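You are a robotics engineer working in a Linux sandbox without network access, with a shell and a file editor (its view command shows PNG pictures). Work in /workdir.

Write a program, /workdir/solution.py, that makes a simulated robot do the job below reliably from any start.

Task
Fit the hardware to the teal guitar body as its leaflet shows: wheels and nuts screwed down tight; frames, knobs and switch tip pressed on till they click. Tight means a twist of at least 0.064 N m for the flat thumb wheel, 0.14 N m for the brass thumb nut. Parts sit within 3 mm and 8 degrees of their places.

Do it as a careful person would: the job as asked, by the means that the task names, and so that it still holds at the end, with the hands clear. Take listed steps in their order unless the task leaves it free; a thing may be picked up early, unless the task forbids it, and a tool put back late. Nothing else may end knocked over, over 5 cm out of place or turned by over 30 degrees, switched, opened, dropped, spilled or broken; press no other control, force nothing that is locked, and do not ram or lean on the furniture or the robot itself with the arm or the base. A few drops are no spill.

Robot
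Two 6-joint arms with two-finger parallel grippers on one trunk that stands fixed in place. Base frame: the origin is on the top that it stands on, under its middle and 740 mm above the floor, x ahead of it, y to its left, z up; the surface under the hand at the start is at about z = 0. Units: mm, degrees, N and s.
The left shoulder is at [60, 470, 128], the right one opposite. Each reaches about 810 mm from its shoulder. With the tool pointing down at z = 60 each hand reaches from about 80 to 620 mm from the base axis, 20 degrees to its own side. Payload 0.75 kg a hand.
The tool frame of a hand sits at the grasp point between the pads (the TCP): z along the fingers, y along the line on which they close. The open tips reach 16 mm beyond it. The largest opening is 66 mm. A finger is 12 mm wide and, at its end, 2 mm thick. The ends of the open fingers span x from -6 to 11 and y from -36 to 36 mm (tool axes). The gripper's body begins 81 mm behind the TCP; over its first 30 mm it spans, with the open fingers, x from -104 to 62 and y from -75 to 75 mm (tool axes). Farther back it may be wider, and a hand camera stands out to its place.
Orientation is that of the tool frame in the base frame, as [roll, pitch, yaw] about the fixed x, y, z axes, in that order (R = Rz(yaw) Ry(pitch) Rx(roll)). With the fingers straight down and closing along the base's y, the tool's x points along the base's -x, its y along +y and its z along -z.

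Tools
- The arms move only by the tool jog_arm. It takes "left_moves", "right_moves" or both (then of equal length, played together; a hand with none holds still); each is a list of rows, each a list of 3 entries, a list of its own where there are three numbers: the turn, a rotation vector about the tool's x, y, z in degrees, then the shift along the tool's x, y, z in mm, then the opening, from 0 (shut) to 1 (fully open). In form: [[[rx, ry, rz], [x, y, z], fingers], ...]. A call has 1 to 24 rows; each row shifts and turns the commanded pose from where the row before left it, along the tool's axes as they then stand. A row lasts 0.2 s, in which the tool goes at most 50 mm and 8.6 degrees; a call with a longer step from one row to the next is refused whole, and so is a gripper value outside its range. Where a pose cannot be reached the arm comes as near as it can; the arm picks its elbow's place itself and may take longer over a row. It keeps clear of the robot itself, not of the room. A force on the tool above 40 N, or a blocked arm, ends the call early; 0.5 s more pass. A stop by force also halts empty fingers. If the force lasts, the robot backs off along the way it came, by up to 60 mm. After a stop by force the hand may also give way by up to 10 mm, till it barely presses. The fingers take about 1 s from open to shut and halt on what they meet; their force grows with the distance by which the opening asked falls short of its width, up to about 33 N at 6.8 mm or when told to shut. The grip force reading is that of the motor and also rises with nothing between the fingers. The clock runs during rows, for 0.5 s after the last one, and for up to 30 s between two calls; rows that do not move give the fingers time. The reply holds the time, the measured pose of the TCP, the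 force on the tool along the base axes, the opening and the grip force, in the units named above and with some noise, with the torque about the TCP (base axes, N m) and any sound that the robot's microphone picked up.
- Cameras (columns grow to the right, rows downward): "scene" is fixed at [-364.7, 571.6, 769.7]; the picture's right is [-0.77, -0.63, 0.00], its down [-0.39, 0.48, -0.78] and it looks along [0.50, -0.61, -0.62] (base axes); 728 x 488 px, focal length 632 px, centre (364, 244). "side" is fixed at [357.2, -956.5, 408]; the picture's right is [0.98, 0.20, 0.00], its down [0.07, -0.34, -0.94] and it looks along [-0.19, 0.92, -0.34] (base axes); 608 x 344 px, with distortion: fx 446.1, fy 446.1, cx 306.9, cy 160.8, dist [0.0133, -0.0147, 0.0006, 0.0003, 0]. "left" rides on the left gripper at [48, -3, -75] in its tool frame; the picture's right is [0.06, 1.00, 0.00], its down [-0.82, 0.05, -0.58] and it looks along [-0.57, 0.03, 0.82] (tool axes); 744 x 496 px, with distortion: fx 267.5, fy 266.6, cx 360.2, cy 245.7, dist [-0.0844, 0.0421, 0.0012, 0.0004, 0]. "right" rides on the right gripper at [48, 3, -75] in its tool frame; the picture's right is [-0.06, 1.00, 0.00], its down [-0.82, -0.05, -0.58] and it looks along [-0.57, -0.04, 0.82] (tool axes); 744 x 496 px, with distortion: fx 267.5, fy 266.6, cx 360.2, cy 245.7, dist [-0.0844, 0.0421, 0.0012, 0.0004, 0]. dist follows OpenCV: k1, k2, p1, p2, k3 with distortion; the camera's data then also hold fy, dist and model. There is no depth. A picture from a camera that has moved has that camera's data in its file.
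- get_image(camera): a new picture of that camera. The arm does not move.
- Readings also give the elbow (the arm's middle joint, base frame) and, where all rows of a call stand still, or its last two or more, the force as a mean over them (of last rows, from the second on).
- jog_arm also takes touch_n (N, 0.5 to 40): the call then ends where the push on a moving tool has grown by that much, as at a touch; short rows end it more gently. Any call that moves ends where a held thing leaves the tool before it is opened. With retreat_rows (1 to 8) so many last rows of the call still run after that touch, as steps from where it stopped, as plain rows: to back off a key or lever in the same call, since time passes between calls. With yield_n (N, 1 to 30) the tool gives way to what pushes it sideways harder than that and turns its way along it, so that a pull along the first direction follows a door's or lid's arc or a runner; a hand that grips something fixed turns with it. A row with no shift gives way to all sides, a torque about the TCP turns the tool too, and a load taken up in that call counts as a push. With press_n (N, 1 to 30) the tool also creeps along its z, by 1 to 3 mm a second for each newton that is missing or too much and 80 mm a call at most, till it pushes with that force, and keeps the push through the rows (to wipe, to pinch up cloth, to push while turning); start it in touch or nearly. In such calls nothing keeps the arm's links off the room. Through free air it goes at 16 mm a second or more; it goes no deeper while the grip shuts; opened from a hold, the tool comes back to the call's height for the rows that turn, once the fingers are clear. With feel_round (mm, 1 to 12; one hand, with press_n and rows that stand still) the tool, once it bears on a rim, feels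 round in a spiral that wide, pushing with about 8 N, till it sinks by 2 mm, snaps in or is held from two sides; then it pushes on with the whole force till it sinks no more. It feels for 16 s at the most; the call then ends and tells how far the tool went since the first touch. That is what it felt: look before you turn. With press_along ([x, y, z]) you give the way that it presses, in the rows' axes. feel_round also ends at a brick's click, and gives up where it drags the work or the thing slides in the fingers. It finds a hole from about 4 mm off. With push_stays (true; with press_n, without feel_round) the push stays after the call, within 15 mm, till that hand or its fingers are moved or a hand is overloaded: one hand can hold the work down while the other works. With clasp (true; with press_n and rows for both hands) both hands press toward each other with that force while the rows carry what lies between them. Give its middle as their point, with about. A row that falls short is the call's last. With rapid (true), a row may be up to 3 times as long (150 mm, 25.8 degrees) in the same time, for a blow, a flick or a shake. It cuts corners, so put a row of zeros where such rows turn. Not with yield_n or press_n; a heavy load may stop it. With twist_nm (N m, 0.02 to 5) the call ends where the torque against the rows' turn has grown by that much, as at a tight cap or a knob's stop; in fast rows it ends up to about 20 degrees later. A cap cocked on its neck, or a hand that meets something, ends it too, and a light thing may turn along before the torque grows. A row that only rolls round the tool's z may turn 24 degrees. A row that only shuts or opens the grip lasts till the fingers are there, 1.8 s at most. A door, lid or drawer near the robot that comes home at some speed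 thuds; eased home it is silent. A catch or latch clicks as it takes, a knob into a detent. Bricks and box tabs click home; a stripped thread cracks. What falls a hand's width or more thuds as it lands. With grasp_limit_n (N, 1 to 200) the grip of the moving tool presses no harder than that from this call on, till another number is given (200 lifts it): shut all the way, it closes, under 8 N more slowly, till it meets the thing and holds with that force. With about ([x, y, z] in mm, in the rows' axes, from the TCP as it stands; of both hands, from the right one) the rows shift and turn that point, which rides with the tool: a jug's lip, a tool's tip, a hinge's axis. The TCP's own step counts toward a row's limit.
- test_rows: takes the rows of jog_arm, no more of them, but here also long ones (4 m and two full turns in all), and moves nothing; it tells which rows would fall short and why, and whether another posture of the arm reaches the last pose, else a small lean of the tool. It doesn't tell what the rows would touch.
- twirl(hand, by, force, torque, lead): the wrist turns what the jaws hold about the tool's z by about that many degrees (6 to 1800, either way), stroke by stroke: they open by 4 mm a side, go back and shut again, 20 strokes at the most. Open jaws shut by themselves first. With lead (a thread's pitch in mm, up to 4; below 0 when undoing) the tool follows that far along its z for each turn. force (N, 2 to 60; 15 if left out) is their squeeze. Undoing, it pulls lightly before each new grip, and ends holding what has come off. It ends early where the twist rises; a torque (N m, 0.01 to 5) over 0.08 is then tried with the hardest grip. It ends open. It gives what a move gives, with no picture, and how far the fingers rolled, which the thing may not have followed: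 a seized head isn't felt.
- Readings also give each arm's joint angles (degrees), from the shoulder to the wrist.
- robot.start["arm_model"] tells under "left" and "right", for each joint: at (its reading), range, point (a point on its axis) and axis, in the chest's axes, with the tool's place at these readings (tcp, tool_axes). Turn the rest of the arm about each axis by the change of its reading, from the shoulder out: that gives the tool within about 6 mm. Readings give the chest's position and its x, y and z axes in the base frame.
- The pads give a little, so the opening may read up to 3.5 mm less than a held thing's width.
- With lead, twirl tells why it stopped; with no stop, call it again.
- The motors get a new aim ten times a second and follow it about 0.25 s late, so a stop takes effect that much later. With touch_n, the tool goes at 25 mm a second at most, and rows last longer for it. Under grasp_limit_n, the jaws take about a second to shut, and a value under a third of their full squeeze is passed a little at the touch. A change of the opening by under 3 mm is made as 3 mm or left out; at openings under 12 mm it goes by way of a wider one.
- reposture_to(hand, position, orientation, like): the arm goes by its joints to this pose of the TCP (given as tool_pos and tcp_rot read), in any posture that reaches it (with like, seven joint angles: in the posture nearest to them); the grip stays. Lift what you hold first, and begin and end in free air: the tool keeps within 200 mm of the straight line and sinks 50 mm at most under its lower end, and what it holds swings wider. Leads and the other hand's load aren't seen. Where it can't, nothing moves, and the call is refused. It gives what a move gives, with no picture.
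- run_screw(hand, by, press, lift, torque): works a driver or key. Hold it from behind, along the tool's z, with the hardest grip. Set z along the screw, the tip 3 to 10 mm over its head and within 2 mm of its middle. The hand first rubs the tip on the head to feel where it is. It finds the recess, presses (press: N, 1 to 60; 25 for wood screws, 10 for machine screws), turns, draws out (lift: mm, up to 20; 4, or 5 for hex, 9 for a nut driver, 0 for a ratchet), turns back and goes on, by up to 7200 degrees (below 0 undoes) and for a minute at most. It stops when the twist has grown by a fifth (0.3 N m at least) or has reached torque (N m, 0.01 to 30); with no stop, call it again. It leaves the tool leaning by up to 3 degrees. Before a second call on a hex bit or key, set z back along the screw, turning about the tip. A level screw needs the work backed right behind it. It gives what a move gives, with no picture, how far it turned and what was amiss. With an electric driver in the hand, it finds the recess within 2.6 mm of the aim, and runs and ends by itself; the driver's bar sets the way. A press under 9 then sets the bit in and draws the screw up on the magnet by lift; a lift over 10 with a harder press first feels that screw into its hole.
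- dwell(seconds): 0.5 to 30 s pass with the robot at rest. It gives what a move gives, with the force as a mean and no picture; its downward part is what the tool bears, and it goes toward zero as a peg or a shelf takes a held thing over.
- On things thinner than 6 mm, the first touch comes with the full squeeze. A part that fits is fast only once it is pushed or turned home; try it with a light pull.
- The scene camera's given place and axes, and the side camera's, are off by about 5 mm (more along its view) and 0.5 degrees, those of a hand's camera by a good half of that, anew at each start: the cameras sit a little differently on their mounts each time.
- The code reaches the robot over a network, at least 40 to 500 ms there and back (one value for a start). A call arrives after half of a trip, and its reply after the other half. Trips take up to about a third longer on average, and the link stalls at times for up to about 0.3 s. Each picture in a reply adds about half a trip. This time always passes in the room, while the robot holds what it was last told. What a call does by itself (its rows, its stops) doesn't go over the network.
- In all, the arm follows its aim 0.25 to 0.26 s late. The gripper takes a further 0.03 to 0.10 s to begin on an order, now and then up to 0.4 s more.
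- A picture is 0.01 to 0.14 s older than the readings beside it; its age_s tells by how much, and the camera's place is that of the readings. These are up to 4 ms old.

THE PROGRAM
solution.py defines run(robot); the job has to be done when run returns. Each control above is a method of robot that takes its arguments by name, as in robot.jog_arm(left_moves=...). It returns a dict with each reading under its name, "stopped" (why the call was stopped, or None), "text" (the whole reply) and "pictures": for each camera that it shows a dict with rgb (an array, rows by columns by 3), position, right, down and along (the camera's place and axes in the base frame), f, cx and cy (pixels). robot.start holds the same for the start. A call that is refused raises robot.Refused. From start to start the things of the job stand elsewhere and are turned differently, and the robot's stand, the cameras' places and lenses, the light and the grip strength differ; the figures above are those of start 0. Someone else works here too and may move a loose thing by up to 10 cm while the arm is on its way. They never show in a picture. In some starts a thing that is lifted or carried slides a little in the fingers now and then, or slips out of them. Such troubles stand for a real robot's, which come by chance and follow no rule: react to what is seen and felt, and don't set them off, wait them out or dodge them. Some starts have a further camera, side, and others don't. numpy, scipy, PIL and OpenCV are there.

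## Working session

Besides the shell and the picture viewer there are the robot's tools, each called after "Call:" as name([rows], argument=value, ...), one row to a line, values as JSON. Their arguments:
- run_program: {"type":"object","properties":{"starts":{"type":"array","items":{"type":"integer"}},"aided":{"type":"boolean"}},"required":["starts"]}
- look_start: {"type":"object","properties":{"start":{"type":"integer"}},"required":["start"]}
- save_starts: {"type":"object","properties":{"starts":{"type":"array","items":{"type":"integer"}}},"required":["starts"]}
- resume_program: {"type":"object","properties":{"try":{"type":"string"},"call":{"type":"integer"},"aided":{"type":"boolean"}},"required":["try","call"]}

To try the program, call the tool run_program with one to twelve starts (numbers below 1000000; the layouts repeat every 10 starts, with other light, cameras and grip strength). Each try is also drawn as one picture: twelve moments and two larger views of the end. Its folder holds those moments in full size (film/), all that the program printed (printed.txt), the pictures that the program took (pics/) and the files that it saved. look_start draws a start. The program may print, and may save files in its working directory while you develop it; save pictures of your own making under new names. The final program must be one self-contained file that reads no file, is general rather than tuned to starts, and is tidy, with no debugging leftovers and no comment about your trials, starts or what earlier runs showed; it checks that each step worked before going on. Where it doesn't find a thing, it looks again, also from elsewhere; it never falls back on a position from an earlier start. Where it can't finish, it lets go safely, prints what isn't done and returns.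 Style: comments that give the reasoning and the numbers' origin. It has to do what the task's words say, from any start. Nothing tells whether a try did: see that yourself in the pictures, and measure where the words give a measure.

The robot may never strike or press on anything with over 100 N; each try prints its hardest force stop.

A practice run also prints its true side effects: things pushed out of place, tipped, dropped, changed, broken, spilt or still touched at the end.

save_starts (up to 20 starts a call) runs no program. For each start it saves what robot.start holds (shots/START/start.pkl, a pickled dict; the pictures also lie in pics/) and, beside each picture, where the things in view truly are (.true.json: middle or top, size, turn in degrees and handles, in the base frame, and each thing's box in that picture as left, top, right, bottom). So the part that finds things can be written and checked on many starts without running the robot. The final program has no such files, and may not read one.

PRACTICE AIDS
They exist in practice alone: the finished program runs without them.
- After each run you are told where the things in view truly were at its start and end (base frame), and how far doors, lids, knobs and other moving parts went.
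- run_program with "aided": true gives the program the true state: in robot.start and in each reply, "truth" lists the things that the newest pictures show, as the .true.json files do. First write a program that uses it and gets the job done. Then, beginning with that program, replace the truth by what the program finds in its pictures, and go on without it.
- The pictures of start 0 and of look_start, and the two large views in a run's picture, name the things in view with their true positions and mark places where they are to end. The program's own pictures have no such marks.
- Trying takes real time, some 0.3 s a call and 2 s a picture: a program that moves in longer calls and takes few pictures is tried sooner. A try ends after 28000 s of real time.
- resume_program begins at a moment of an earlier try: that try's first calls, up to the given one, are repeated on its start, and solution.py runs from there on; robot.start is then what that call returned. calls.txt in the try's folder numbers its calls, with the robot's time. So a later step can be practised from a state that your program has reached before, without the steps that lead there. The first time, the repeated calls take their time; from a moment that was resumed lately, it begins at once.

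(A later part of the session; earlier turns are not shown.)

```bash
cd /workdir; ls; cat mk.sh; wc -l src/* dev/*; ls runs
```

```text
__pycache__
dev
mk.sh
old
pics
runs
shots
solution.py
src
start0
tmp
#!/bin/bash
# usage: mk.sh [dev script]  -> builds solution.py
cd /workdir
if [ -z "$1" ]; then cat src/[0-9]*.py > solution.py; else cat src/[0-9]*.py dev/harness.py "$@" > solution.py; fi
python3 -m py_compile solution.py && wc -l solution.py
    74 src/1_base.py
   117 src/2_shapes.py
   154 src/3_models.py
   263 src/4_vision.py
   327 src/5_arm.py
   307 src/6_plan.py
   360 src/7_find.py
   548 src/8_job.py
     6 dev/all.py
    16 dev/cam.py
    89 dev/common.py
    10 dev/e1.py
    31 dev/e2.py
    38 dev/eng.py
    75 dev/harness.py
    54 dev/kin.py
    45 dev/x1.py
    35 dev/x2.py
    18 dev/x3.py
    19 dev/x4.py
    19 dev/x5.py
    22 dev/x6.py
    32 dev/x7.py
    53 dev/x8.py
    37 dev/x9.py
  2749 total
002_start1
003_start0
004_start3
005_start0
006_start0
007_start0
008_start0
009_start0
010_start0
011_start0
012_start0
013_start0
014_start0
015_start8
016_start8
017_start0
018_start11
018_start13
018_start15
018_start17
018_start19
018_start2
018_start4
018_start6
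018_start8
019_start0
019_start4
020_start0
020_start2
020_start4
021_start1
021_start4
021_start7
022_start20
022_start21
022_start22
022_start23
022_start25
022_start26
022_start27
022_start28
022_start29
```

```bash
cd /workdir; cat tmp/s.sh; ls runs/022; ls runs/022/* | head -60
```

```text
#!/bin/bash
# compact per-step summary: s.sh RUN
python3 - "$@" <<'P'
import sys,re,glob
for d in sorted(glob.glob(f'/workdir/runs/{sys.argv[1]}*')):
    out=[]; cur=None; L=open(d+'/notes.txt').read().split('\n')
    for l in L:
        m=re.match(r'\[(\d+)\] +(.*)',l)
        if not m:
            if 'Error' in l or 'Trouble:' in l: out.append(' !!'+l[:150])
            continue
        n,t=m.groups(); w=t.split()
        if w[0]=='=====': out.append(f' |{w[1]}' if w[1]!=cur else ''); cur=w[1]
        elif w[0]=='TROUBLE': out.append(f' @{n}!{re.sub(r"stopped in row .*?: ","",t[8:])[:28]}!')
        elif w[0] in('felt','reset','seek','shoved'): out.append({'felt':'f','reset':'r','seek':'s','shoved':'V'}[w[0]])
        elif t.startswith('put down'): out.append('P')
        elif w[0]=='missing' and w[1]!='[]': out.append(' '+t)
        elif w[0]=='real': out.append(' '+t)
        elif w[0]=='REFUSED': out.append(' REFUSED')
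    print(d.split('/')[-1]+':'+''.join(out))
Pls: cannot access 'runs/022': No such file or directory
ls: cannot access 'runs/022/*': No such file or directory
```

```bash
cd /workdir; bash tmp/s.sh 022; for d in runs/022_start2{0,3,7,9}; do echo $d; ls -la $d | head; tail -3 $d/notes.txt; done; df -h /workdir /tmp; free -g; du -sh runs
```

```text
022_start20:
022_start21: |0 |1 |2 |3 |4 |5 |6 |7Vs |8Ps |9P |10f |11 |12P |13s |14 |15 |16 real 2223 cpu 160
022_start22: |0 |1 |2 |3 |4 |5 |6 |7 |8 |9 |10 |11 |12sPf @827!it is not between the finger! @850!it is not between the finger! @898!it is not between the finger!f @974!it is not between the finger!s @1029!it did not go onto its place! @1046!it did not go onto its place!f @1077!it is not between the finger!sf |13 |14 |15 |16f @1261!it did not go onto its place!rf real 2905 cpu 168
022_start23:
022_start25: |0 |1s |2 |3 |4 |5 |6 |7Vs |8P |9P |10 |11 |12P |13f |14f |15 |16 @1010!it did not go onto its place!f @1025!it did not go onto its place! real 2363 cpu 157
022_start26: |0 |1 |2f @225!it did not go onto its place!f |3 |4 |5 |6 |7Vs |8 |9P |10f |11 |12Pf @905!it did not go onto its place!f |13 |14 |15 |16 real 2265 cpu 147
022_start27:
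022_start28: |0 |1Vs |2 |3 |4 |5f |6 |7 |8 REFUSED @551!a move was refused (row 1 st! |9 |10 |11 |12Vs |13rf @904!it did not go onto its place!rf |14 |15f |16 real 2240 cpu 138
022_start29:
runs/022_start20
total 144
drwxr-xr-x  4 agent agent   4096 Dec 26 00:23 .
drwxr-xr-x 44 agent agent   4096 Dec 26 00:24 ..
drwxr-xr-x  2 agent agent  12288 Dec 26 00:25 .link
-rw-r--r--  1 agent agent    475 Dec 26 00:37 notes.txt
drwxr-xr-x  2 agent agent   4096 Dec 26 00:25 pics
-rw-r--r--  1 agent agent      0 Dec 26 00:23 printed.txt
-rw-r--r--  1 agent agent 115737 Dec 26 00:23 solution.py
[131]    rack (381.7 -361.4 0.1|1.0 0.0 86.0) 0.85 4
[131]    rack (429.1 301.1 0.5|-0.2 0.3 89.4) 0.88 4
[131]    cand pickguard (432.8 341.7 7.2|0.3 -0.4 -0.4) 0.8 0.0 2.8 4
runs/022_start23
total 144
drwxr-xr-x  4 agent agent   4096 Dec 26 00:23 .
drwxr-xr-x 44 agent agent   4096 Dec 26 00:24 ..
drwxr-xr-x  2 agent agent  12288 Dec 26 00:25 .link
-rw-r--r--  1 agent agent    625 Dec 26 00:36 notes.txt
drwxr-xr-x  2 agent agent   4096 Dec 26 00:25 pics
-rw-r--r--  1 agent agent      0 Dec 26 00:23 printed.txt
-rw-r--r--  1 agent agent 115737 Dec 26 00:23 solution.py
[131]    cand pickguard (449.8 334.3 6.8|0.1 -1.1 -3.2) 0.75 0.0 4.0 4
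[131]    cand pickguard (443.4 334.2 14.9|0.4 -0.5 -3.1) 1.05 0.0 0.5 4
[131]    cand tailpiece (236.2 -356.3 -0.5|0.2 -0.2 83.4) 1.04 0.03 0.5 4
runs/022_start27
total 144
drwxr-xr-x  4 agent agent   4096 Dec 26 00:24 .
drwxr-xr-x 44 agent agent   4096 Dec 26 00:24 ..
drwxr-xr-x  2 agent agent  12288 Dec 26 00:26 .link
-rw-r--r--  1 agent agent    358 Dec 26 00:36 notes.txt
drwxr-xr-x  2 agent agent   4096 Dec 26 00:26 pics
-rw-r--r--  1 agent agent      0 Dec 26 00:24 printed.txt
-rw-r--r--  1 agent agent 115737 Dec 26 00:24 solution.py
[10] left mount 0.95 0.91 (0.07 0.05 -0.02|0.03 -0.02 0.02)
[51] body (340.7 -56.0 42.0|0.0 0.0 1.0) card (525.3 -36.9 0.0|0.0 0.0 -2.2) [array([ 1.71, -0.61,  1.07, -2.05, -3.29, -2.81]), array([ 0.07,  0.43, -0.45,  0.72,  1.07,  0.18])]
[131]    rack (415.9 -383.0 -0.4|1.0 0.2 100.7) 0.91 4
runs/022_start29
total 144
drwxr-xr-x  4 agent agent   4096 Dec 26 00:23 .
drwxr-xr-x 44 agent agent   4096 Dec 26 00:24 ..
drwxr-xr-x  2 agent agent  12288 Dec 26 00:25 .link
-rw-r--r--  1 agent agent    629 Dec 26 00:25 notes.txt
drwxr-xr-x  2 agent agent   4096 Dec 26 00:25 pics
-rw-r--r--  1 agent agent      0 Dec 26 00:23 printed.txt
-rw-r--r--  1 agent agent 115737 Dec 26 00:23 solution.py
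[131]    cand pickguard (546.7 351.8 7.7|1.0 -0.7 -20.7) 0.97 0.0 3.0 4
[131]    cand pickguard (543.2 350.1 13.6|-0.1 -0.1 -21.3) 1.05 0.0 1.1 4
[131]    cand tailpiece (108.5 -135.9 -0.6|-0.2 0.2 69.1) 1.05 0.0 0.8 4
Filesystem      Size  Used Avail Use% Mounted on
/dev/vda        252G  6.1G   76G   8% /
/dev/vda        252G  6.1G   76G   8% /
               total        used        free      shared  buff/cache   available
Mem:               3           0           3           0           0           3
Swap:              0           0           0
4.5G	runs
```

```bash
cd /workdir; cat src/1_base.py src/2_shapes.py src/3_models.py
```

```text
"""Fit the hardware to the guitar body, in the order of its leaflet.

Units are mm, N and radians; poses are 4x4 matrices in the base frame.
"""
import re
from collections import namedtuple
from copy import copy
from functools import lru_cache

import cv2
import numpy as np
from scipy.interpolate import CubicSpline
from scipy.spatial.transform import Rotation

DEG = np.pi / 180
inv = np.linalg.inv
norm = np.linalg.norm


# ---------------------------------------------------------------- poses

def pose(rotation=None, position=(0, 0, 0)):
    T = np.eye(4)
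    if rotation is not None:
        T[:3, :3] = rotation
    T[:3, 3] = position
    return T


def shift(x=0.0, y=0.0, z=0.0):
    return pose(None, (x, y, z))


def turn(axis, angle):
    """Rotation about the x, y or z axis (0, 1, 2)."""
    i, j = (axis + 1) % 3, (axis + 2) % 3
    T = np.eye(4)
    T[i, i] = T[j, j] = np.cos(angle)
    T[j, i] = np.sin(angle)
    T[i, j] = -T[j, i]
    return T


def from_vector(v):
    """Pose from a shift and a rotation vector."""
    return pose(cv2.Rodrigues(np.array(v[3:], float))[0], v[:3])


def to_vector(T):
    return np.r_[T[:3, 3], Rotation.from_matrix(T[:3, :3]).as_rotvec()]


def apply(T, points):
    return np.asarray(points, float) @ T[:3, :3].T + T[:3, 3]


def wrap(angle, period=2 * np.pi):
    return (angle + period / 2) % period - period / 2


def heading(T):
    return np.arctan2(T[1, 0], T[0, 0])


def lean(T):
    """Angle between a pose's z axis and straight up."""
    return np.arccos(np.clip(T[2, 2], -1, 1))


def standing(x, y, z, yaw=0.0):
    return shift(x, y, z) @ turn(2, yaw)


DOWN = turn(1, np.pi)   # fingers down, closing along y, camera on the robot's side


# ---------------------------------------------------------------- shapes

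def along_edges(corners, z, step=2.0, closed=True):
    """Points on a polygon's sides, clear of its corners, and the sides' directions."""
    corners = np.array(corners, float)
    ends = np.roll(corners, -1, 0)
    points, directions = [], []
    for a, b in list(zip(corners, ends))[:None if closed else -1]:
        n = max(2, int(norm(b - a) / step))
        points.append(a + (np.arange(n)[:, None] + 1) / (n + 1) * (b - a))
        directions.append(np.tile((b - a) / norm(b - a), (n, 1)))
    points, directions = np.vstack(points), np.vstack(directions)
    return np.c_[points, np.full(len(points), z)], np.c_[directions, np.zeros(len(points))]


def along_circle(radius, z, at=(0, 0)):
    a = np.linspace(0, 2 * np.pi, int(np.clip(4 * radius, 14, 48)), endpoint=False)
    return (np.c_[at[0] + radius * np.cos(a), at[1] + radius * np.sin(a), 0 * a + z],
            np.c_[-np.sin(a), np.cos(a), 0 * a])


def rectangle(width, length, at=(0, 0)):
    return np.array([(-1, -1), (1, -1), (1, 1), (-1, 1)]) * (width / 2, length / 2) + at


class Solid:
    """An upright convex column from z0 to z1: the base of Cylinder and Prism.

    edges names those that show in a picture: "top", "foot" and "sides".
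    """

    def contour(self, eye):
        for name, (points, directions), faces_eye in (("top", self.top, eye[2] > self.z1),
                                                      ("foot", self.foot, eye[2] < self.z0)):
            if name in self.edges:
                outward = np.c_[directions[:, 1], -directions[:, 0]]
                keep = faces_eye | ((outward * (eye[:2] - points[:, :2])).sum(1) > 0)
                yield points[keep], directions[keep]
        n = int((self.z1 - self.z0) / 1.6) - 1
        if "sides" in self.edges and n > 1:
            for a, b in self.uprights(eye):
                a, b = np.r_[a, self.z0], np.r_[b, self.z1]
                yield np.linspace(a, b, n + 2)[1:-1], np.tile((b - a) / norm(b - a), (n, 1))

    def hides(self, points, eye, margin):
        """Which points have this solid, grown by margin, between them and the eye."""
        ray = eye - points
        rise = np.where(np.abs(ray[:, 2]) < 1e-6, 1e-6, ray[:, 2])
        a, b = (self.z0 - margin - points[:, 2]) / rise, (self.z1 + margin - points[:, 2]) / rise
        enter, leave = np.maximum(np.minimum(a, b), 0), np.minimum(np.maximum(a, b), 1)
        return (enter < leave) & self.crossed(points[:, :2], ray[:, :2], enter, leave, margin)


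class Cylinder(Solid):
    def __init__(self, radius, z0, z1, at=(0, 0), edges="top foot sides", top_radius=None):
        self.radius, self.top_radius = radius, top_radius or radius
        self.z0, self.z1, self.at, self.edges = z0, z1, np.array(at, float), edges
        self.top, self.foot = along_circle(self.top_radius, z1, at), along_circle(radius, z0, at)

    def uprights(self, eye):
        off = eye[:2] - self.at
        widening = (self.top_radius - self.radius) / (self.z1 - self.z0)
        radius = self.radius + widening * (eye[2] - self.z0)
        if norm(off) < abs(radius) + 0.2 * abs(eye[2] - self.z1):   # seen end on
            return []
        a = np.arctan2(off[1], off[0]) + np.array([-1, 1]) * np.arccos(radius / norm(off))
        return [(self.at + self.radius * d, self.at + self.top_radius * d)
                for d in np.c_[np.cos(a), np.sin(a)]]

    def crossed(self, start, ray, enter, leave, margin):
        start = start - self.at
        t = np.clip(-(start * ray).sum(1) / ((ray * ray).sum(1) + 1e-9), enter, leave)
        return norm(start + t[:, None] * ray, axis=1) < self.top_radius + margin


class Prism(Solid):
    def __init__(self, corners, z0, z1, edges="top foot sides"):
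        self.corners, self.z0, self.z1, self.edges = np.array(corners, float), z0, z1, edges
        self.top, self.foot = along_edges(corners, z1), along_edges(corners, z0)
        side = np.roll(self.corners, -1, 0) - self.corners
        self.normals = np.c_[side[:, 1], -side[:, 0]] / norm(side, axis=1)[:, None]

    def uprights(self, eye):
        near = (self.normals * (eye[:2] - self.corners)).sum(1) > 0
        return [(corner, corner) for corner in self.corners[near != np.roll(near, 1)]]

    def crossed(self, start, ray, enter, leave, margin):
        room = (self.normals * self.corners).sum(1) + margin - start @ self.normals.T
        rate = ray @ self.normals.T
        t = room / np.where(np.abs(rate) < 1e-9, 1e-9, rate)
        enter = np.maximum(enter, np.where(rate < 0, t, -np.inf).max(1))
        return enter < np.minimum(leave, np.where(rate >= 0, t, np.inf).min(1))


class Shape:
    """Solids, plus lines drawn on faces that look up (marks) or down (undermarks)."""

    def __init__(self, solids, marks=(), undermarks=()):
        self.solids, self.marks, self.undermarks = list(solids), list(marks), list(undermarks)

    def contour(self, eye, smallest=0):
        """Points on the edges that the eye can see, and the edges' directions."""
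        lines = [line for solid in self.solids for line in solid.contour(eye)]
        lines += [line for line in self.marks if eye[2] > line[0][0, 2]]
        lines += [line for line in self.undermarks if eye[2] < line[0][0, 2]]
        lines = [line for line in lines if len(line[0]) and np.ptp(line[0], axis=0).max() > smallest]
        points, directions = (np.vstack(a) for a in zip(*lines))
        # Where an edge is foreshortened its points would pile up, so they are thinned out.
        length = norm(np.cross(directions, points - eye), axis=1) / norm(points - eye, axis=1)
        seen = (np.diff(np.floor(np.cumsum(np.minimum(1.2 * length, 1))), prepend=0) > 0)
        seen &= (length > 0.2) & ~self.hides(points, eye, -0.4)
        return points[seen], directions[seen]

    def hides(self, points, eye, margin):
        return np.any([solid.hides(points, eye, margin) for solid in self.solids], axis=0)


# ---------------------------------------------------------------- the guitar
# All sizes were measured from hand-camera pictures.  The body's frame has its origin on the
# top face in the middle of the bridge cavity, y toward the neck and x toward the switch side.

BODY_HEIGHT = 42.0
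OUTLINE = [
    (-34.6, 185.3), (-36.2, 184.3), (-39, 177.2), (-43, 163.8), (-47, 156.2), (-54.8, 160.3),
    (-58.9, 168.2), (-63.6, 177.8), (-72.9, 189.7), (-100.9, 187.7), (-112.8, 175.1),
    (-117.9, 159.4), (-120.8, 138.4), (-117.4, 107.8), (-109.3, 86.2), (-105.9, 63),
    (-114.9, 36.9), (-129.1, 18.5), (-143.9, -7.4), (-152.2, -38.1), (-153.2, -61.2),
    (-152.1, -83.5), (-146.9, -116.1), (-131, -141.1), (-109.9, -157.2), (-83, -170.8),
    (-57.2, -169.1), (-42.7, -162.2), (-9.6, -146), (17.6, -144), (37.9, -150.5),
    (70.4, -164.4), (88.9, -170), (108.3, -165.6), (123.6, -151.7), (134.6, -139.8),
    (148.2, -112.5), (149.8, -88.4), (148.4, -63.8), (146.6, -34.9), (129.4, 16.6),
    (118.6, 32.6), (101.8, 60.8), (101.3, 89), (111.3, 110.2), (121, 130.7), (125.9, 161.9),
    (119.9, 192.9), (109.8, 214.8), (100.1, 222.8), (81.6, 224), (69.7, 214.5), (64.7, 201.1),
    (62.2, 191.3), (56.2, 177.1), (53, 174.6), (44.2, 178.4), (36.8, 185.8), (34.6, 187.9)]
NECK_POCKET = [(27.3, 186), (27.3, 127.8), (-27.3, 127.8), (-27.3, 186)]
NECK_CAVITY, BRIDGE_CAVITY = (0, 86), (0, 0)
CAVITY_DEPTH = 17.7
BRIDGE_POSTS = [(-37, -46), (37, -46)]
TAIL_STUDS = [(-41, -94), (41, -94)]
POTS = [(-90, 10), (-110, -36), (-107, -85), (-83, -130)]   # from the neck to the tail
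GUARD_PINS = [(-68, 70), (-74, 134)]
SWITCH = (90, 156)

Post = namedtuple("Post", "base_radius shoulder radius top")
BRIDGE_POST = Post(6.0, 4.5, 2.45, 23.2)
TAIL_STUD = Post(7.5, 3.6, 2.9, 24.4)
POT = Post(6.6, 2.5, 2.95, 12.2)
GUARD_PIN = Post(7.0, 7.5, 3.0, 13.3)
SWITCH_LEVER = Post(6.0, 7.5, 2.15, 18.6)


def body_outline(step):
    knots = np.r_[0, np.cumsum(norm(np.diff(OUTLINE, axis=0), axis=1))]
    curve, t = CubicSpline(knots, OUTLINE), np.arange(4, knots[-1] - 4, step)
    directions = curve(t, 1) / norm(curve(t, 1), axis=1)[:, None]
    return np.c_[curve(t), 0 * t], np.c_[directions, 0 * t]


def body_shape():
    marks = [body_outline(3.5), along_edges(NECK_POCKET, 0.0, 3.0, closed=False)]
    marks += [along_edges(rectangle(72, 40, at), 0.0, 3.0) for at in (NECK_CAVITY, BRIDGE_CAVITY)]
    solids = []
    for post, places in ((BRIDGE_POST, BRIDGE_POSTS), (TAIL_STUD, TAIL_STUDS), (POT, POTS),
                         (GUARD_PIN, GUARD_PINS), (SWITCH_LEVER, [SWITCH])):
        for at in places:
            # A base's wall mirrors the lacquer, so only its top rim makes a sure edge.
            if post is POT:
                a = np.arange(6) * np.pi / 3
                corners = at + post.base_radius * np.c_[np.cos(a), np.sin(a)]
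                solids.append(Prism(corners, 0, post.shoulder, edges="top"))
            else:
                solids.append(Cylinder(post.base_radius, 0, post.shoulder, at, edges="top"))
            solids.append(Cylinder(post.radius, post.shoulder, post.top - 0.6, at, edges="sides"))
    return Shape(solids, marks)


BODY = body_shape()


# ---------------------------------------------------------------- the parts
# A part's frame has its origin in the middle of its underside, z up and y along its length.

def washer_shape(radius, height, hole, edges="top foot sides"):
    return Shape([Cylinder(radius, 0, height, edges=edges)],
                 [along_circle(hole, height)], [along_circle(hole, 0)])


def plate_shape(corners, height, hole, holes, edges="top foot sides", marks=()):
    return Shape([Prism(corners, 0, height, edges)],
                 [along_circle(hole, height, at) for at in holes] + list(marks),
                 [along_circle(hole, 0, at) for at in holes])


def frame_shape():
    outer, inner, height = (47.2, 90), (39.6, 71.6), 9
    bars = [Prism(rectangle(3.8, 90, (side * 21.7, 0)), 0, height, "") for side in (-1, 1)]
    bars += [Prism(rectangle(47.2, 9.2, (0, side * 40.4)), 0, height, "") for side in (-1, 1)]
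    return Shape(bars, [along_edges(rectangle(*size), z)
                        for size in (outer, inner) for z in (0, height)])


PICKUP = Shape([Prism(rectangle(37.5, 69.6), 0, 34)],
               [along_circle(2.35, 34, (x, y)) for x in (-9.1, 9.1) for y in np.linspace(-25.4, 25.4, 6)])
FRAME = frame_shape()
WHEEL = washer_shape(9.5, 6, 2.85)
NUT = washer_shape(9.5, 11.7, 3.2)
RING = washer_shape(17.4, 3, 6.45, "top")
BRIDGE = plate_shape(rectangle(13.7, 89.7), 11, 3.2, [(0, -37), (0, 37)])
TAILPIECE = plate_shape(rectangle(18.7, 103.7), 12, 3.7, [(0, -41), (0, 41)])
GUARD = plate_shape([(18.1, -50), (18.1, 50), (-10.9, 50), (-22.9, 35.7), (-13.1, -38), (-1.2, -50)],
                    3, 3.7, [(5.1, -30), (-0.9, 34)], "top")
KNOB = Shape([Cylinder(12.6, 0, 13), Cylinder(11, 13, 15.7, edges="top")], [], [along_circle(3.3, 0)])
TIP = Shape([Cylinder(6.3, 0, 16, edges="foot sides"),
             Cylinder(6.3, 16, 21, edges="top sides", top_radius=3.3)], [], [along_circle(2.3, 0)])

# width lies between the jaws and grip is the pads' height over the underside.  spins counts the
# turns about z that leave a part the same; a round one is tried in 24.  colour is what tint()
# gives for it, clarity is the share of its edges that a close picture shows as a rule, and perch
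# is its height over the board of its rack.
Kind = namedtuple("Kind", "name shape width length height grip spins colour clarity perch")
ROUND = 24
SILVER, BLACK, YELLOW = (0.4, 0.45), (-0.7, 0.45), (0.1, -0.6)
PICKGUARD = Kind("pickguard", GUARD, 36, 100, 3, 2, 1, SILVER, 0.95, 8)
BLACK_TAILPIECE = Kind("tailpiece", TAILPIECE, 18.7, 103.7, 12, 7.5, 2, BLACK, 0.85, 0)
SILVER_PICKUP = Kind("silver pickup", PICKUP, 37.5, 69.6, 34, 27, 2, SILVER, 0.7, 0)
BLACK_PICKUP = Kind("black pickup", PICKUP, 37.5, 69.6, 34, 27, 2, BLACK, 0.85, 0)
CREAM_FRAME = Kind("pickup frame", FRAME, 47.2, 90, 9, 7, 2, (-0.15, 0.05), 0.8, 0)
SILVER_BRIDGE = Kind("bridge", BRIDGE, 13.7, 89.7, 14, 7.5, 2, SILVER, 0.85, 0)
SWITCH_RING = Kind("switch ring", RING, 34.8, 34.8, 3, 3, ROUND, BLACK, 0.75, 8)
BLACK_KNOB = Kind("black knob", KNOB, 25.2, 25.2, 15.7, 7.5, ROUND, BLACK, 0.72, 0)
GOLD_KNOB = Kind("gold knob", KNOB, 25.2, 25.2, 15.7, 7.5, ROUND, YELLOW, 0.72, 0)
THUMB_WHEEL = Kind("thumb wheel", WHEEL, 19, 19, 6, 4.5, ROUND, SILVER, 0.85, 6)
THUMB_NUT = Kind("thumb nut", NUT, 19, 19, 11.7, 7, ROUND, YELLOW, 0.9, 0)
SWITCH_TIP = Kind("switch tip", TIP, 12.6, 12.6, 21, 11, ROUND, (0.4, 0.25), 0.82, 0)
# Large things are sought first, as a small shape can match a piece of one.
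KINDS = [PICKGUARD, BLACK_TAILPIECE, SILVER_PICKUP, BLACK_PICKUP, CREAM_FRAME, SILVER_BRIDGE,
         SWITCH_RING, BLACK_KNOB, GOLD_KNOB, THUMB_WHEEL, THUMB_NUT, SWITCH_TIP]

# A rack shows by its board.  That looks the same when turned round, so pegs are put at both ends.
BOARD = 6
WHEEL_RACK = Shape([Prism(rectangle(168, 105), 0, BOARD, "top")]
                   + [Cylinder(2.5, BOARD, 18, (x, y), "") for x in (-59, 0, 59) for y in (-27.5, 27.5)]
                   + [Cylinder(2.5, BOARD, 18, (x, 0), "") for x in (-57, 57)])
RING_RACK = Shape([Prism(rectangle(190, 52), 0, BOARD, "top"), Prism(rectangle(158, 16), BOARD, 13, "")])

# The leaflet's card has its origin in the middle of its foot and x up its face.
CARD_WIDTH, CARD_LENGTH, CARD_SLOPE = 420, 304, 60 * DEG
CARD = Shape([Prism(rectangle(CARD_LENGTH, CARD_WIDTH, (CARD_LENGTH / 2, 0)), -1, 0, "top")])


# ---------------------------------------------------------------- the leaflet's steps
# Heights are of a part's underside over the body's top: entry where it first meets its post or
# cavity, rest where it stops without being pressed or turned, seat where it ends.

Step = namedtuple("Step", "kind at yaw entry rest seat finish")
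ACROSS = np.pi / 2
STEPS = [
    Step(SILVER_PICKUP, NECK_CAVITY, ACROSS, 0, -CAVITY_DEPTH, -CAVITY_DEPTH, None),
    Step(BLACK_PICKUP, BRIDGE_CAVITY, ACROSS, 0, -CAVITY_DEPTH, -CAVITY_DEPTH, None),
    *[Step(CREAM_FRAME, at, ACROSS, 16.3, 1, 0, "press") for at in (NECK_CAVITY, BRIDGE_CAVITY)],
    *[Step(THUMB_WHEEL, at, 0, BRIDGE_POST.top, 7.5, 4.5, "screw") for at in BRIDGE_POSTS],
    Step(BLACK_TAILPIECE, (0, -94), ACROSS, TAIL_STUD.top, 3.6, 3.6, None),
    Step(SILVER_BRIDGE, (0, -46), ACROSS, BRIDGE_POST.top, 10.3, 10.3, None),
    *[Step(THUMB_NUT, at, 0, TAIL_STUD.top, 21.6, 15.6, "screw") for at in TAIL_STUDS],
    Step(SWITCH_RING, SWITCH, 0, SWITCH_LEVER.shoulder, 0, 0, None),
    Step(PICKGUARD, (-73.1, 100), 0, GUARD_PIN.top, 7.5, 7.5, None),
    Step(SWITCH_TIP, SWITCH, 0, SWITCH_LEVER.top, 8.3, 7.5, "press"),
    *[Step(BLACK_KNOB, at, 0, POT.top, 3.3, 2.5, "press") for at in POTS[2:]],
    *[Step(GOLD_KNOB, at, 0, POT.top, 3.3, 2.5, "press") for at in POTS[:2]]]
```

```bash
cd /workdir; cat src/4_vision.py
```

```text
# ---------------------------------------------------------------- pictures

# Straight edges of one finger (start and end; tool axes, y counted from the fingertip's face).
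FINGER_EDGES = np.array([
    [(7.9, 0.0, 16.28), (-0.88, -0.05, 16.22)], [(-1.35, 0.08, 15.36), (-25.45, 6.71, -51.95)],
    [(8.64, 1.61, 17.22), (18.67, 25.1, -34.39)], [(9.71, 7.21, -42.16), (6.06, 3.48, -18.22)],
    [(10.55, 6.88, -42.96), (17.04, 7.93, -49.88)], [(9.11, 8.28, -54.92), (-5.6, 7.38, -55.4)],
    [(25.19, 14.99, -43.3), (25.47, 20.58, -43.11)]])
# Two rings of points that together cover a finger as its camera sees it.
FINGER_COVER = [
    [(8, 0, 16.3), (8.5, 1.9, 16.3), (18.7, 25.1, -34.4), (25.2, 23, -43.2), (26, 30, -44),
     (30, 30, -54), (22, 34, -66), (-20, 30, -76), (-34, 9, -76), (-25.5, 6.7, -52), (-1.1, 0, 16.2)],
    [(25.2, 8, -43.2), (25.4, 26, -43.2), (22, 26, -60), (22, 8, -60)]]
EDGE_MIN = 0.015   # wood grain and shadow rims stay below this contrast per pixel


def lookup(image, uv):
    """An image's values at any array of (column, row) positions."""
    flat = np.asarray(uv, np.float32).reshape(-1, 2)
    rows = -(-len(flat) // 1024)    # remap wants a 2-D array of moderate size
    grid = np.zeros((max(rows, 1) * 1024, 2), np.float32)
    grid[:len(flat)] = flat
    values = cv2.remap(image, grid.reshape(-1, 1024, 2), None, cv2.INTER_LINEAR,
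                       borderMode=cv2.BORDER_REPLICATE)
    return values.reshape(-1, *image.shape[2:])[:len(flat)].reshape(uv.shape[:-1] + image.shape[2:])


class Picture:
    """A camera picture with the pose from which it was taken."""

    def __init__(self, data, camera=None):
        self.lens = data
        u, _, v = np.linalg.svd(np.array([data["right"], data["down"], data["along"]]).T)
        self.told = pose(u @ v, data["position"])
        self.camera = self.told if camera is None else camera
        rgb = data["rgb"].astype(np.float32)
        self.fine = cv2.GaussianBlur(rgb, (0, 0), 0.7)
        self.soft = cv2.GaussianBlur(rgb, (0, 0), 3.0)
        # The slope that the sensor's grain alone makes, which in the dark would pass for edges.
        self.grain = 2.5 * np.median(np.abs(self.fine - cv2.GaussianBlur(self.fine, (0, 0), 1.2)).mean(2))
        self.free = np.zeros(rgb.shape[:2], np.float32)
        self.free[4:-4, 4:-4] = 1
        self._field = self._rays = None

    def project(self, points):
        """Pixels of points given in the camera's axes."""
        lens = self.lens
        x, y = (points[..., i] / np.maximum(points[..., 2], 1e-3) for i in (0, 1))
        k1, k2, p1, p2, k3 = lens.get("dist", np.zeros(5))
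        r = np.minimum(x * x + y * y, 9.0)
        s = 1 + r * (k1 + r * (k2 + r * k3))
        u = x * s + 2 * p1 * x * y + p2 * (r + 2 * x * x)
        v = y * s + p1 * (r + 2 * y * y) + 2 * p2 * x * y
        return np.stack([lens["f"] * u + lens["cx"], lens.get("fy", lens["f"]) * v + lens["cy"]],
                        -1).clip(-5000, 5000)

    def pixels(self, points):
        return self.project(apply(inv(self.camera), points))

    def shows(self, uv):
        return lookup(self.free, uv) > 0.99

    def mask_fingers(self, mount, width):
        for ring in FINGER_COVER:
            ring = np.array(ring) + (0, width / 2, 0)
            ring = np.vstack([np.linspace(a, b, 6) for a, b in zip(ring, np.roll(ring, -1, 0))])
            for side in (-1, 1):
                points = apply(inv(mount), ring * (1, side, 1))
                points[:, 2] = np.maximum(points[:, 2], norm(points[:, :2], axis=1) / 2.5)
                polygon = [self.project(points).round().astype(np.int32)]
                cv2.fillPoly(self.free, polygon, 0)
                cv2.polylines(self.free, polygon, True, 0, 6)

    def across(self, points, directions):
        """Pixels of edge points (camera axes), and the picture's directions across the edges."""
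        uv = self.project(points)
        t = self.project(points + 0.2 * directions) - uv
        t /= norm(t, axis=1)[:, None] + 1e-9
        return uv, np.c_[t[:, 1], -t[:, 0]]

    def find_edges(self, uv, normals, reach):
        """Distance along each normal to the likeliest edge within reach, and its contrast.

        Contrast is what the fine picture's slope has over the soft one's: that keeps the
        sharp rims of things and drops the rims of shadows.  It is taken relative to the
        brightness, as black parts often lie in the hand's own shadow.
        """
        steps = np.arange(-reach - 1.5, reach + 1.51, 0.5)
        line = uv[:, None] + steps[None, :, None] * normals[:, None]
        aside = np.c_[-normals[:, 1], normals[:, 0]][:, None]
        fine = sum(lookup(self.fine, line + k * aside) for k in (-1, 0, 1)) / 3
        soft = lookup(self.soft, line)
        slope, soft_slope = (norm(a[:, 4:] - a[:, :-4], axis=2) / 2 for a in (fine, soft))
        contrast = (slope - soft_slope - self.grain) / (np.minimum(soft[:, 2:-2].mean(2), 70) + 12)
        before, here, after = slope[:, :-2], slope[:, 1:-1], slope[:, 2:]
        contrast = np.maximum(contrast[:, 1:-1], 0) * ((here >= before) & (here >= after))
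        steps = steps[3:-3]
        merit = contrast / (contrast + 0.08) * np.exp(-0.5 * (steps / (0.8 * reach)) ** 2)
        best = np.arange(len(uv)), merit.argmax(1)
        peak = 0.25 * (before - after)[best] / np.minimum((before - 2 * here + after)[best], -1e-6)
        return steps[best[1]] + peak.clip(-0.5, 0.5), contrast[best]

    def edge_field(self):
        """Edge contrast with doubled direction angle, so that crossing edges cancel."""
        if self._field is None:
            terms = []
            for image in (self.fine, self.soft):
                gx, gy = (cv2.Sobel(image, -1, *d, scale=1 / 8) for d in ((1, 0), (0, 1)))
                terms.append([cv2.transform(a, np.ones((1, 3))) for a in (gx * gx, gy * gy, gx * gy)])
            (xx, yy, xy), (soft_xx, soft_yy, _) = terms
            contrast = np.maximum(np.sqrt(xx + yy) - np.sqrt(soft_xx + soft_yy) - self.grain, 0)
            contrast /= np.minimum(self.soft.mean(2), 70) + 12
            weight = contrast / (contrast + 0.06) / (xx + yy + 1e-6) * self.free
            self._field = np.dstack([(xx - yy) * weight, 2 * xy * weight])
        return self._field

    def edge_rays(self):
        """For each pixel on an edge: the rays to its two ends (camera axes), and its strength."""
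        if self._rays is None:
            field = self.edge_field()
            strength, angle = norm(field, axis=2), np.arctan2(field[..., 1], field[..., 0]) / 2
            slopes = [(3000 * strength * f(angle)).astype(np.int16) for f in (np.cos, np.sin)]
            at = np.nonzero(cv2.Canny(*slopes, 950, 1300, L2gradient=True))
            half = 0.5 * np.c_[-np.sin(angle[at]), np.cos(angle[at])]
            uv = np.stack([np.c_[at[1], at[0]] + side * half for side in (-1, 1)], 1)
            lens = self.lens
            matrix = np.array([[lens["f"], 0, lens["cx"]], [0, lens["fy"], lens["cy"]], [0, 0, 1]])
            rays = cv2.undistortPoints(uv.reshape(-1, 1, 2), matrix, np.array(lens["dist"], float))
            self._rays = np.dstack([rays.reshape(-1, 2, 2), np.ones((len(uv), 2))]), strength[at]
        return self._rays


Fit = namedtuple("Fit", "pose support count information")


def visible_edges(picture, shape, T, others=()):
    """The shape's edge points (its own axes) that the picture can show, with their directions.

    others are (shape, pose) of things that may stand in the way.
    """
    eye = picture.camera[:3, 3]
    points, directions = shape.contour(apply(inv(T), eye))
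    seen = apply(inv(picture.camera) @ T, points)
    keep = (seen[:, 2] > 15) & picture.shows(picture.project(seen))
    points, directions = points[keep], directions[keep]
    for other, place in others:
        keep = ~other.hides(apply(inv(place) @ T, points), apply(inv(place), eye), 1.2)
        points, directions = points[keep], directions[keep]
    return points, directions


def fit(pictures, shape, start, spread, others=(), reaches=(4, 3, 2, 1.5), pivot=None, prior=None):
    """Move a shape from the pose start till its edges lie on the edges in the pictures.

    spread is the doubt (3 shifts, 3 turns) in the pose prior, in the axes of pivot.  Support
    is the share of the shape's visible edge points that found an edge within a pixel.
    """
    prior = start if prior is None else prior
    pivot = prior if pivot is None else pivot
    T, weights = start, 1 / np.asarray(spread, float) ** 2
    for reach in reaches:
        jacobians, misses, trusts = [np.zeros((0, 6))], [np.zeros(0)], [np.zeros(0)]
        for picture in pictures:
            points, directions = visible_edges(picture, shape, T, others)
            to_camera = inv(picture.camera) @ T
            seen = apply(to_camera, points)
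            uv, normals = picture.across(seen, directions @ to_camera[:3, :3].T)
            miss, contrast = picture.find_edges(uv, normals, reach)
            axes = (inv(picture.camera) @ pivot)[:3, :3].T
            rate = np.stack([((picture.project(seen + 0.01 * a) - uv) * normals).sum(1)
                             for a in axes], 1) / 0.01
            jacobians.append(np.c_[rate, np.cross(apply(inv(pivot) @ T, points), rate)])
            misses.append(miss)
            trusts.append((contrast > EDGE_MIN) * contrast / (contrast + 0.04))
        J, miss, trust = np.vstack(jacobians), np.concatenate(misses), np.concatenate(trusts)
        moved, step = to_vector(inv(pivot) @ T @ inv(prior) @ pivot), np.zeros(6)
        for _ in range(4):
            # Neighbouring points err alike, so each counts as good to 1 px only.
            w = trust / (1 + ((miss - J @ step) / (0.35 * reach)) ** 2)
            information = J.T @ (w[:, None] * J)
            step = np.linalg.solve(information + np.diag(weights), J.T @ (w * miss) - weights * moved)
        T = pivot @ from_vector(step) @ inv(pivot) @ T
    hits = (trust > 0) & (np.abs(miss - J @ step) < 1.0)
    return Fit(T, hits.sum() / max(len(hits), 1), len(hits), information)


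def grid(*ranges):
    """All combinations of steps, from (half width, step) for each axis."""
    axes = [np.arange(-int(half / step), int(half / step) + 1) * step for half, step in ranges]
    return np.stack(np.meshgrid(*axes, indexing="ij"), -1).reshape(-1, len(axes))


def search(pictures, shape, poses, offsets, blur=1.0, keep=3):
    """The best distinct placements among the poses shifted by the offsets (base axes)."""
    fields = [cv2.GaussianBlur(picture.edge_field(), (0, 0), blur) for picture in pictures]
    found = []
    for T in poses:
        score = np.zeros(len(offsets))
        for picture, field in zip(pictures, fields):
            points, directions = shape.contour(apply(inv(T), picture.camera[:3, 3]))
            every = max(1, len(points) // 70)
            to_camera = inv(picture.camera) @ T
            seen = apply(to_camera, points[::every])
            _, n = picture.across(seen, directions[::every] @ to_camera[:3, :3].T)
            uv = picture.project(seen[None] + (offsets @ picture.camera[:3, :3])[:, None])
            wanted = np.c_[n[:, 0] ** 2 - n[:, 1] ** 2, 2 * n[:, 0] * n[:, 1]]
            score += (lookup(field, uv) * wanted).sum(2).mean(1)
        for _ in range(keep):
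            best = score.argmax()
            found.append((score[best], shift(*offsets[best]) @ T))
            score[norm(offsets - offsets[best], axis=1) < 3] = -1
    chosen = []
    for _, T in sorted(found, key=lambda f: -f[0]):
        steps = [to_vector(inv(other) @ T) for other in chosen]
        if all(norm(s[:3]) > 2.5 or norm(s[3:]) > 8 * DEG for s in steps):
            chosen.append(T)
        if len(chosen) == keep:
            break
    return chosen


class Fingers:
    """Both fingers' edges, as a shape in the tool's axes."""

    def __init__(self, width):
        lines = [(np.linspace(0.15, 0.85, n)[:, None] * (b - a) + a + (0, width / 2, 0),
                  np.tile((b - a) / norm(b - a), (n, 1)))
                 for (a, b), n in zip(FINGER_EDGES, (8, 24, 18, 6, 5, 6, 5))]
        self.lines = [np.vstack([a, a * (1, -1, 1)]) for a in map(np.vstack, zip(*lines))]

    def contour(self, eye):
        return self.lines


def find_mount(data, told, width):
    """The camera's true pose on its hand, from where the open fingers show in a picture."""
    picture, fingers = Picture(data, told), Fingers(width)
    spread = [2.5] * 3 + [0.25 * DEG] * 3
    fits = [fit([picture], fingers, T, spread, reaches=(6, 4, 3, 2, 1.5), prior=np.eye(4),
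                pivot=shift(*told[:3, 3]))
            for T in search([picture], fingers, [np.eye(4)], grid(*[(7, 0.7)] * 3), blur=2.0)]
    best = max(fits, key=lambda f: f.support)
    return inv(best.pose) @ told, best.support


def search_body(picture):
    """Rough poses of the body: its outline has teal on the inside and none outside."""
    red, green, blue = cv2.split(picture.soft)
    teal = ((np.minimum(green, blue + 0.15 * green) - red) / (green + 15) / 0.25).clip(0, 1)
    teal = cv2.GaussianBlur((teal - 0.4) * picture.free, (0, 0), 2)
    floor = np.c_[grid((480, 4), (480, 4)), np.full(241 * 241, BODY_HEIGHT)] + (330, 0, 0)
    seen = apply(inv(picture.camera), floor)
    plan = (lookup(teal, picture.project(seen)) * (seen[:, 2] > 30)).reshape(241, 241)
    found = []
    for yaw in np.arange(-40, 41, 2.5) * DEG:
        ring = apply(turn(2, yaw), body_outline(6.0)[0])[:, 1::-1] / 4 + 70
        inside = cv2.fillPoly(np.zeros((141, 141), np.float32), [ring.round().astype(np.int32)], 1)
        pattern = 2 * inside - cv2.dilate(inside, np.ones((13, 13)))
        score = cv2.filter2D(plan.astype(np.float32), -1, pattern, borderType=cv2.BORDER_CONSTANT)
        found.append((score.max(), standing(*floor[score.argmax()], yaw)))
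    return max(found, key=lambda f: f[0])[1]
```

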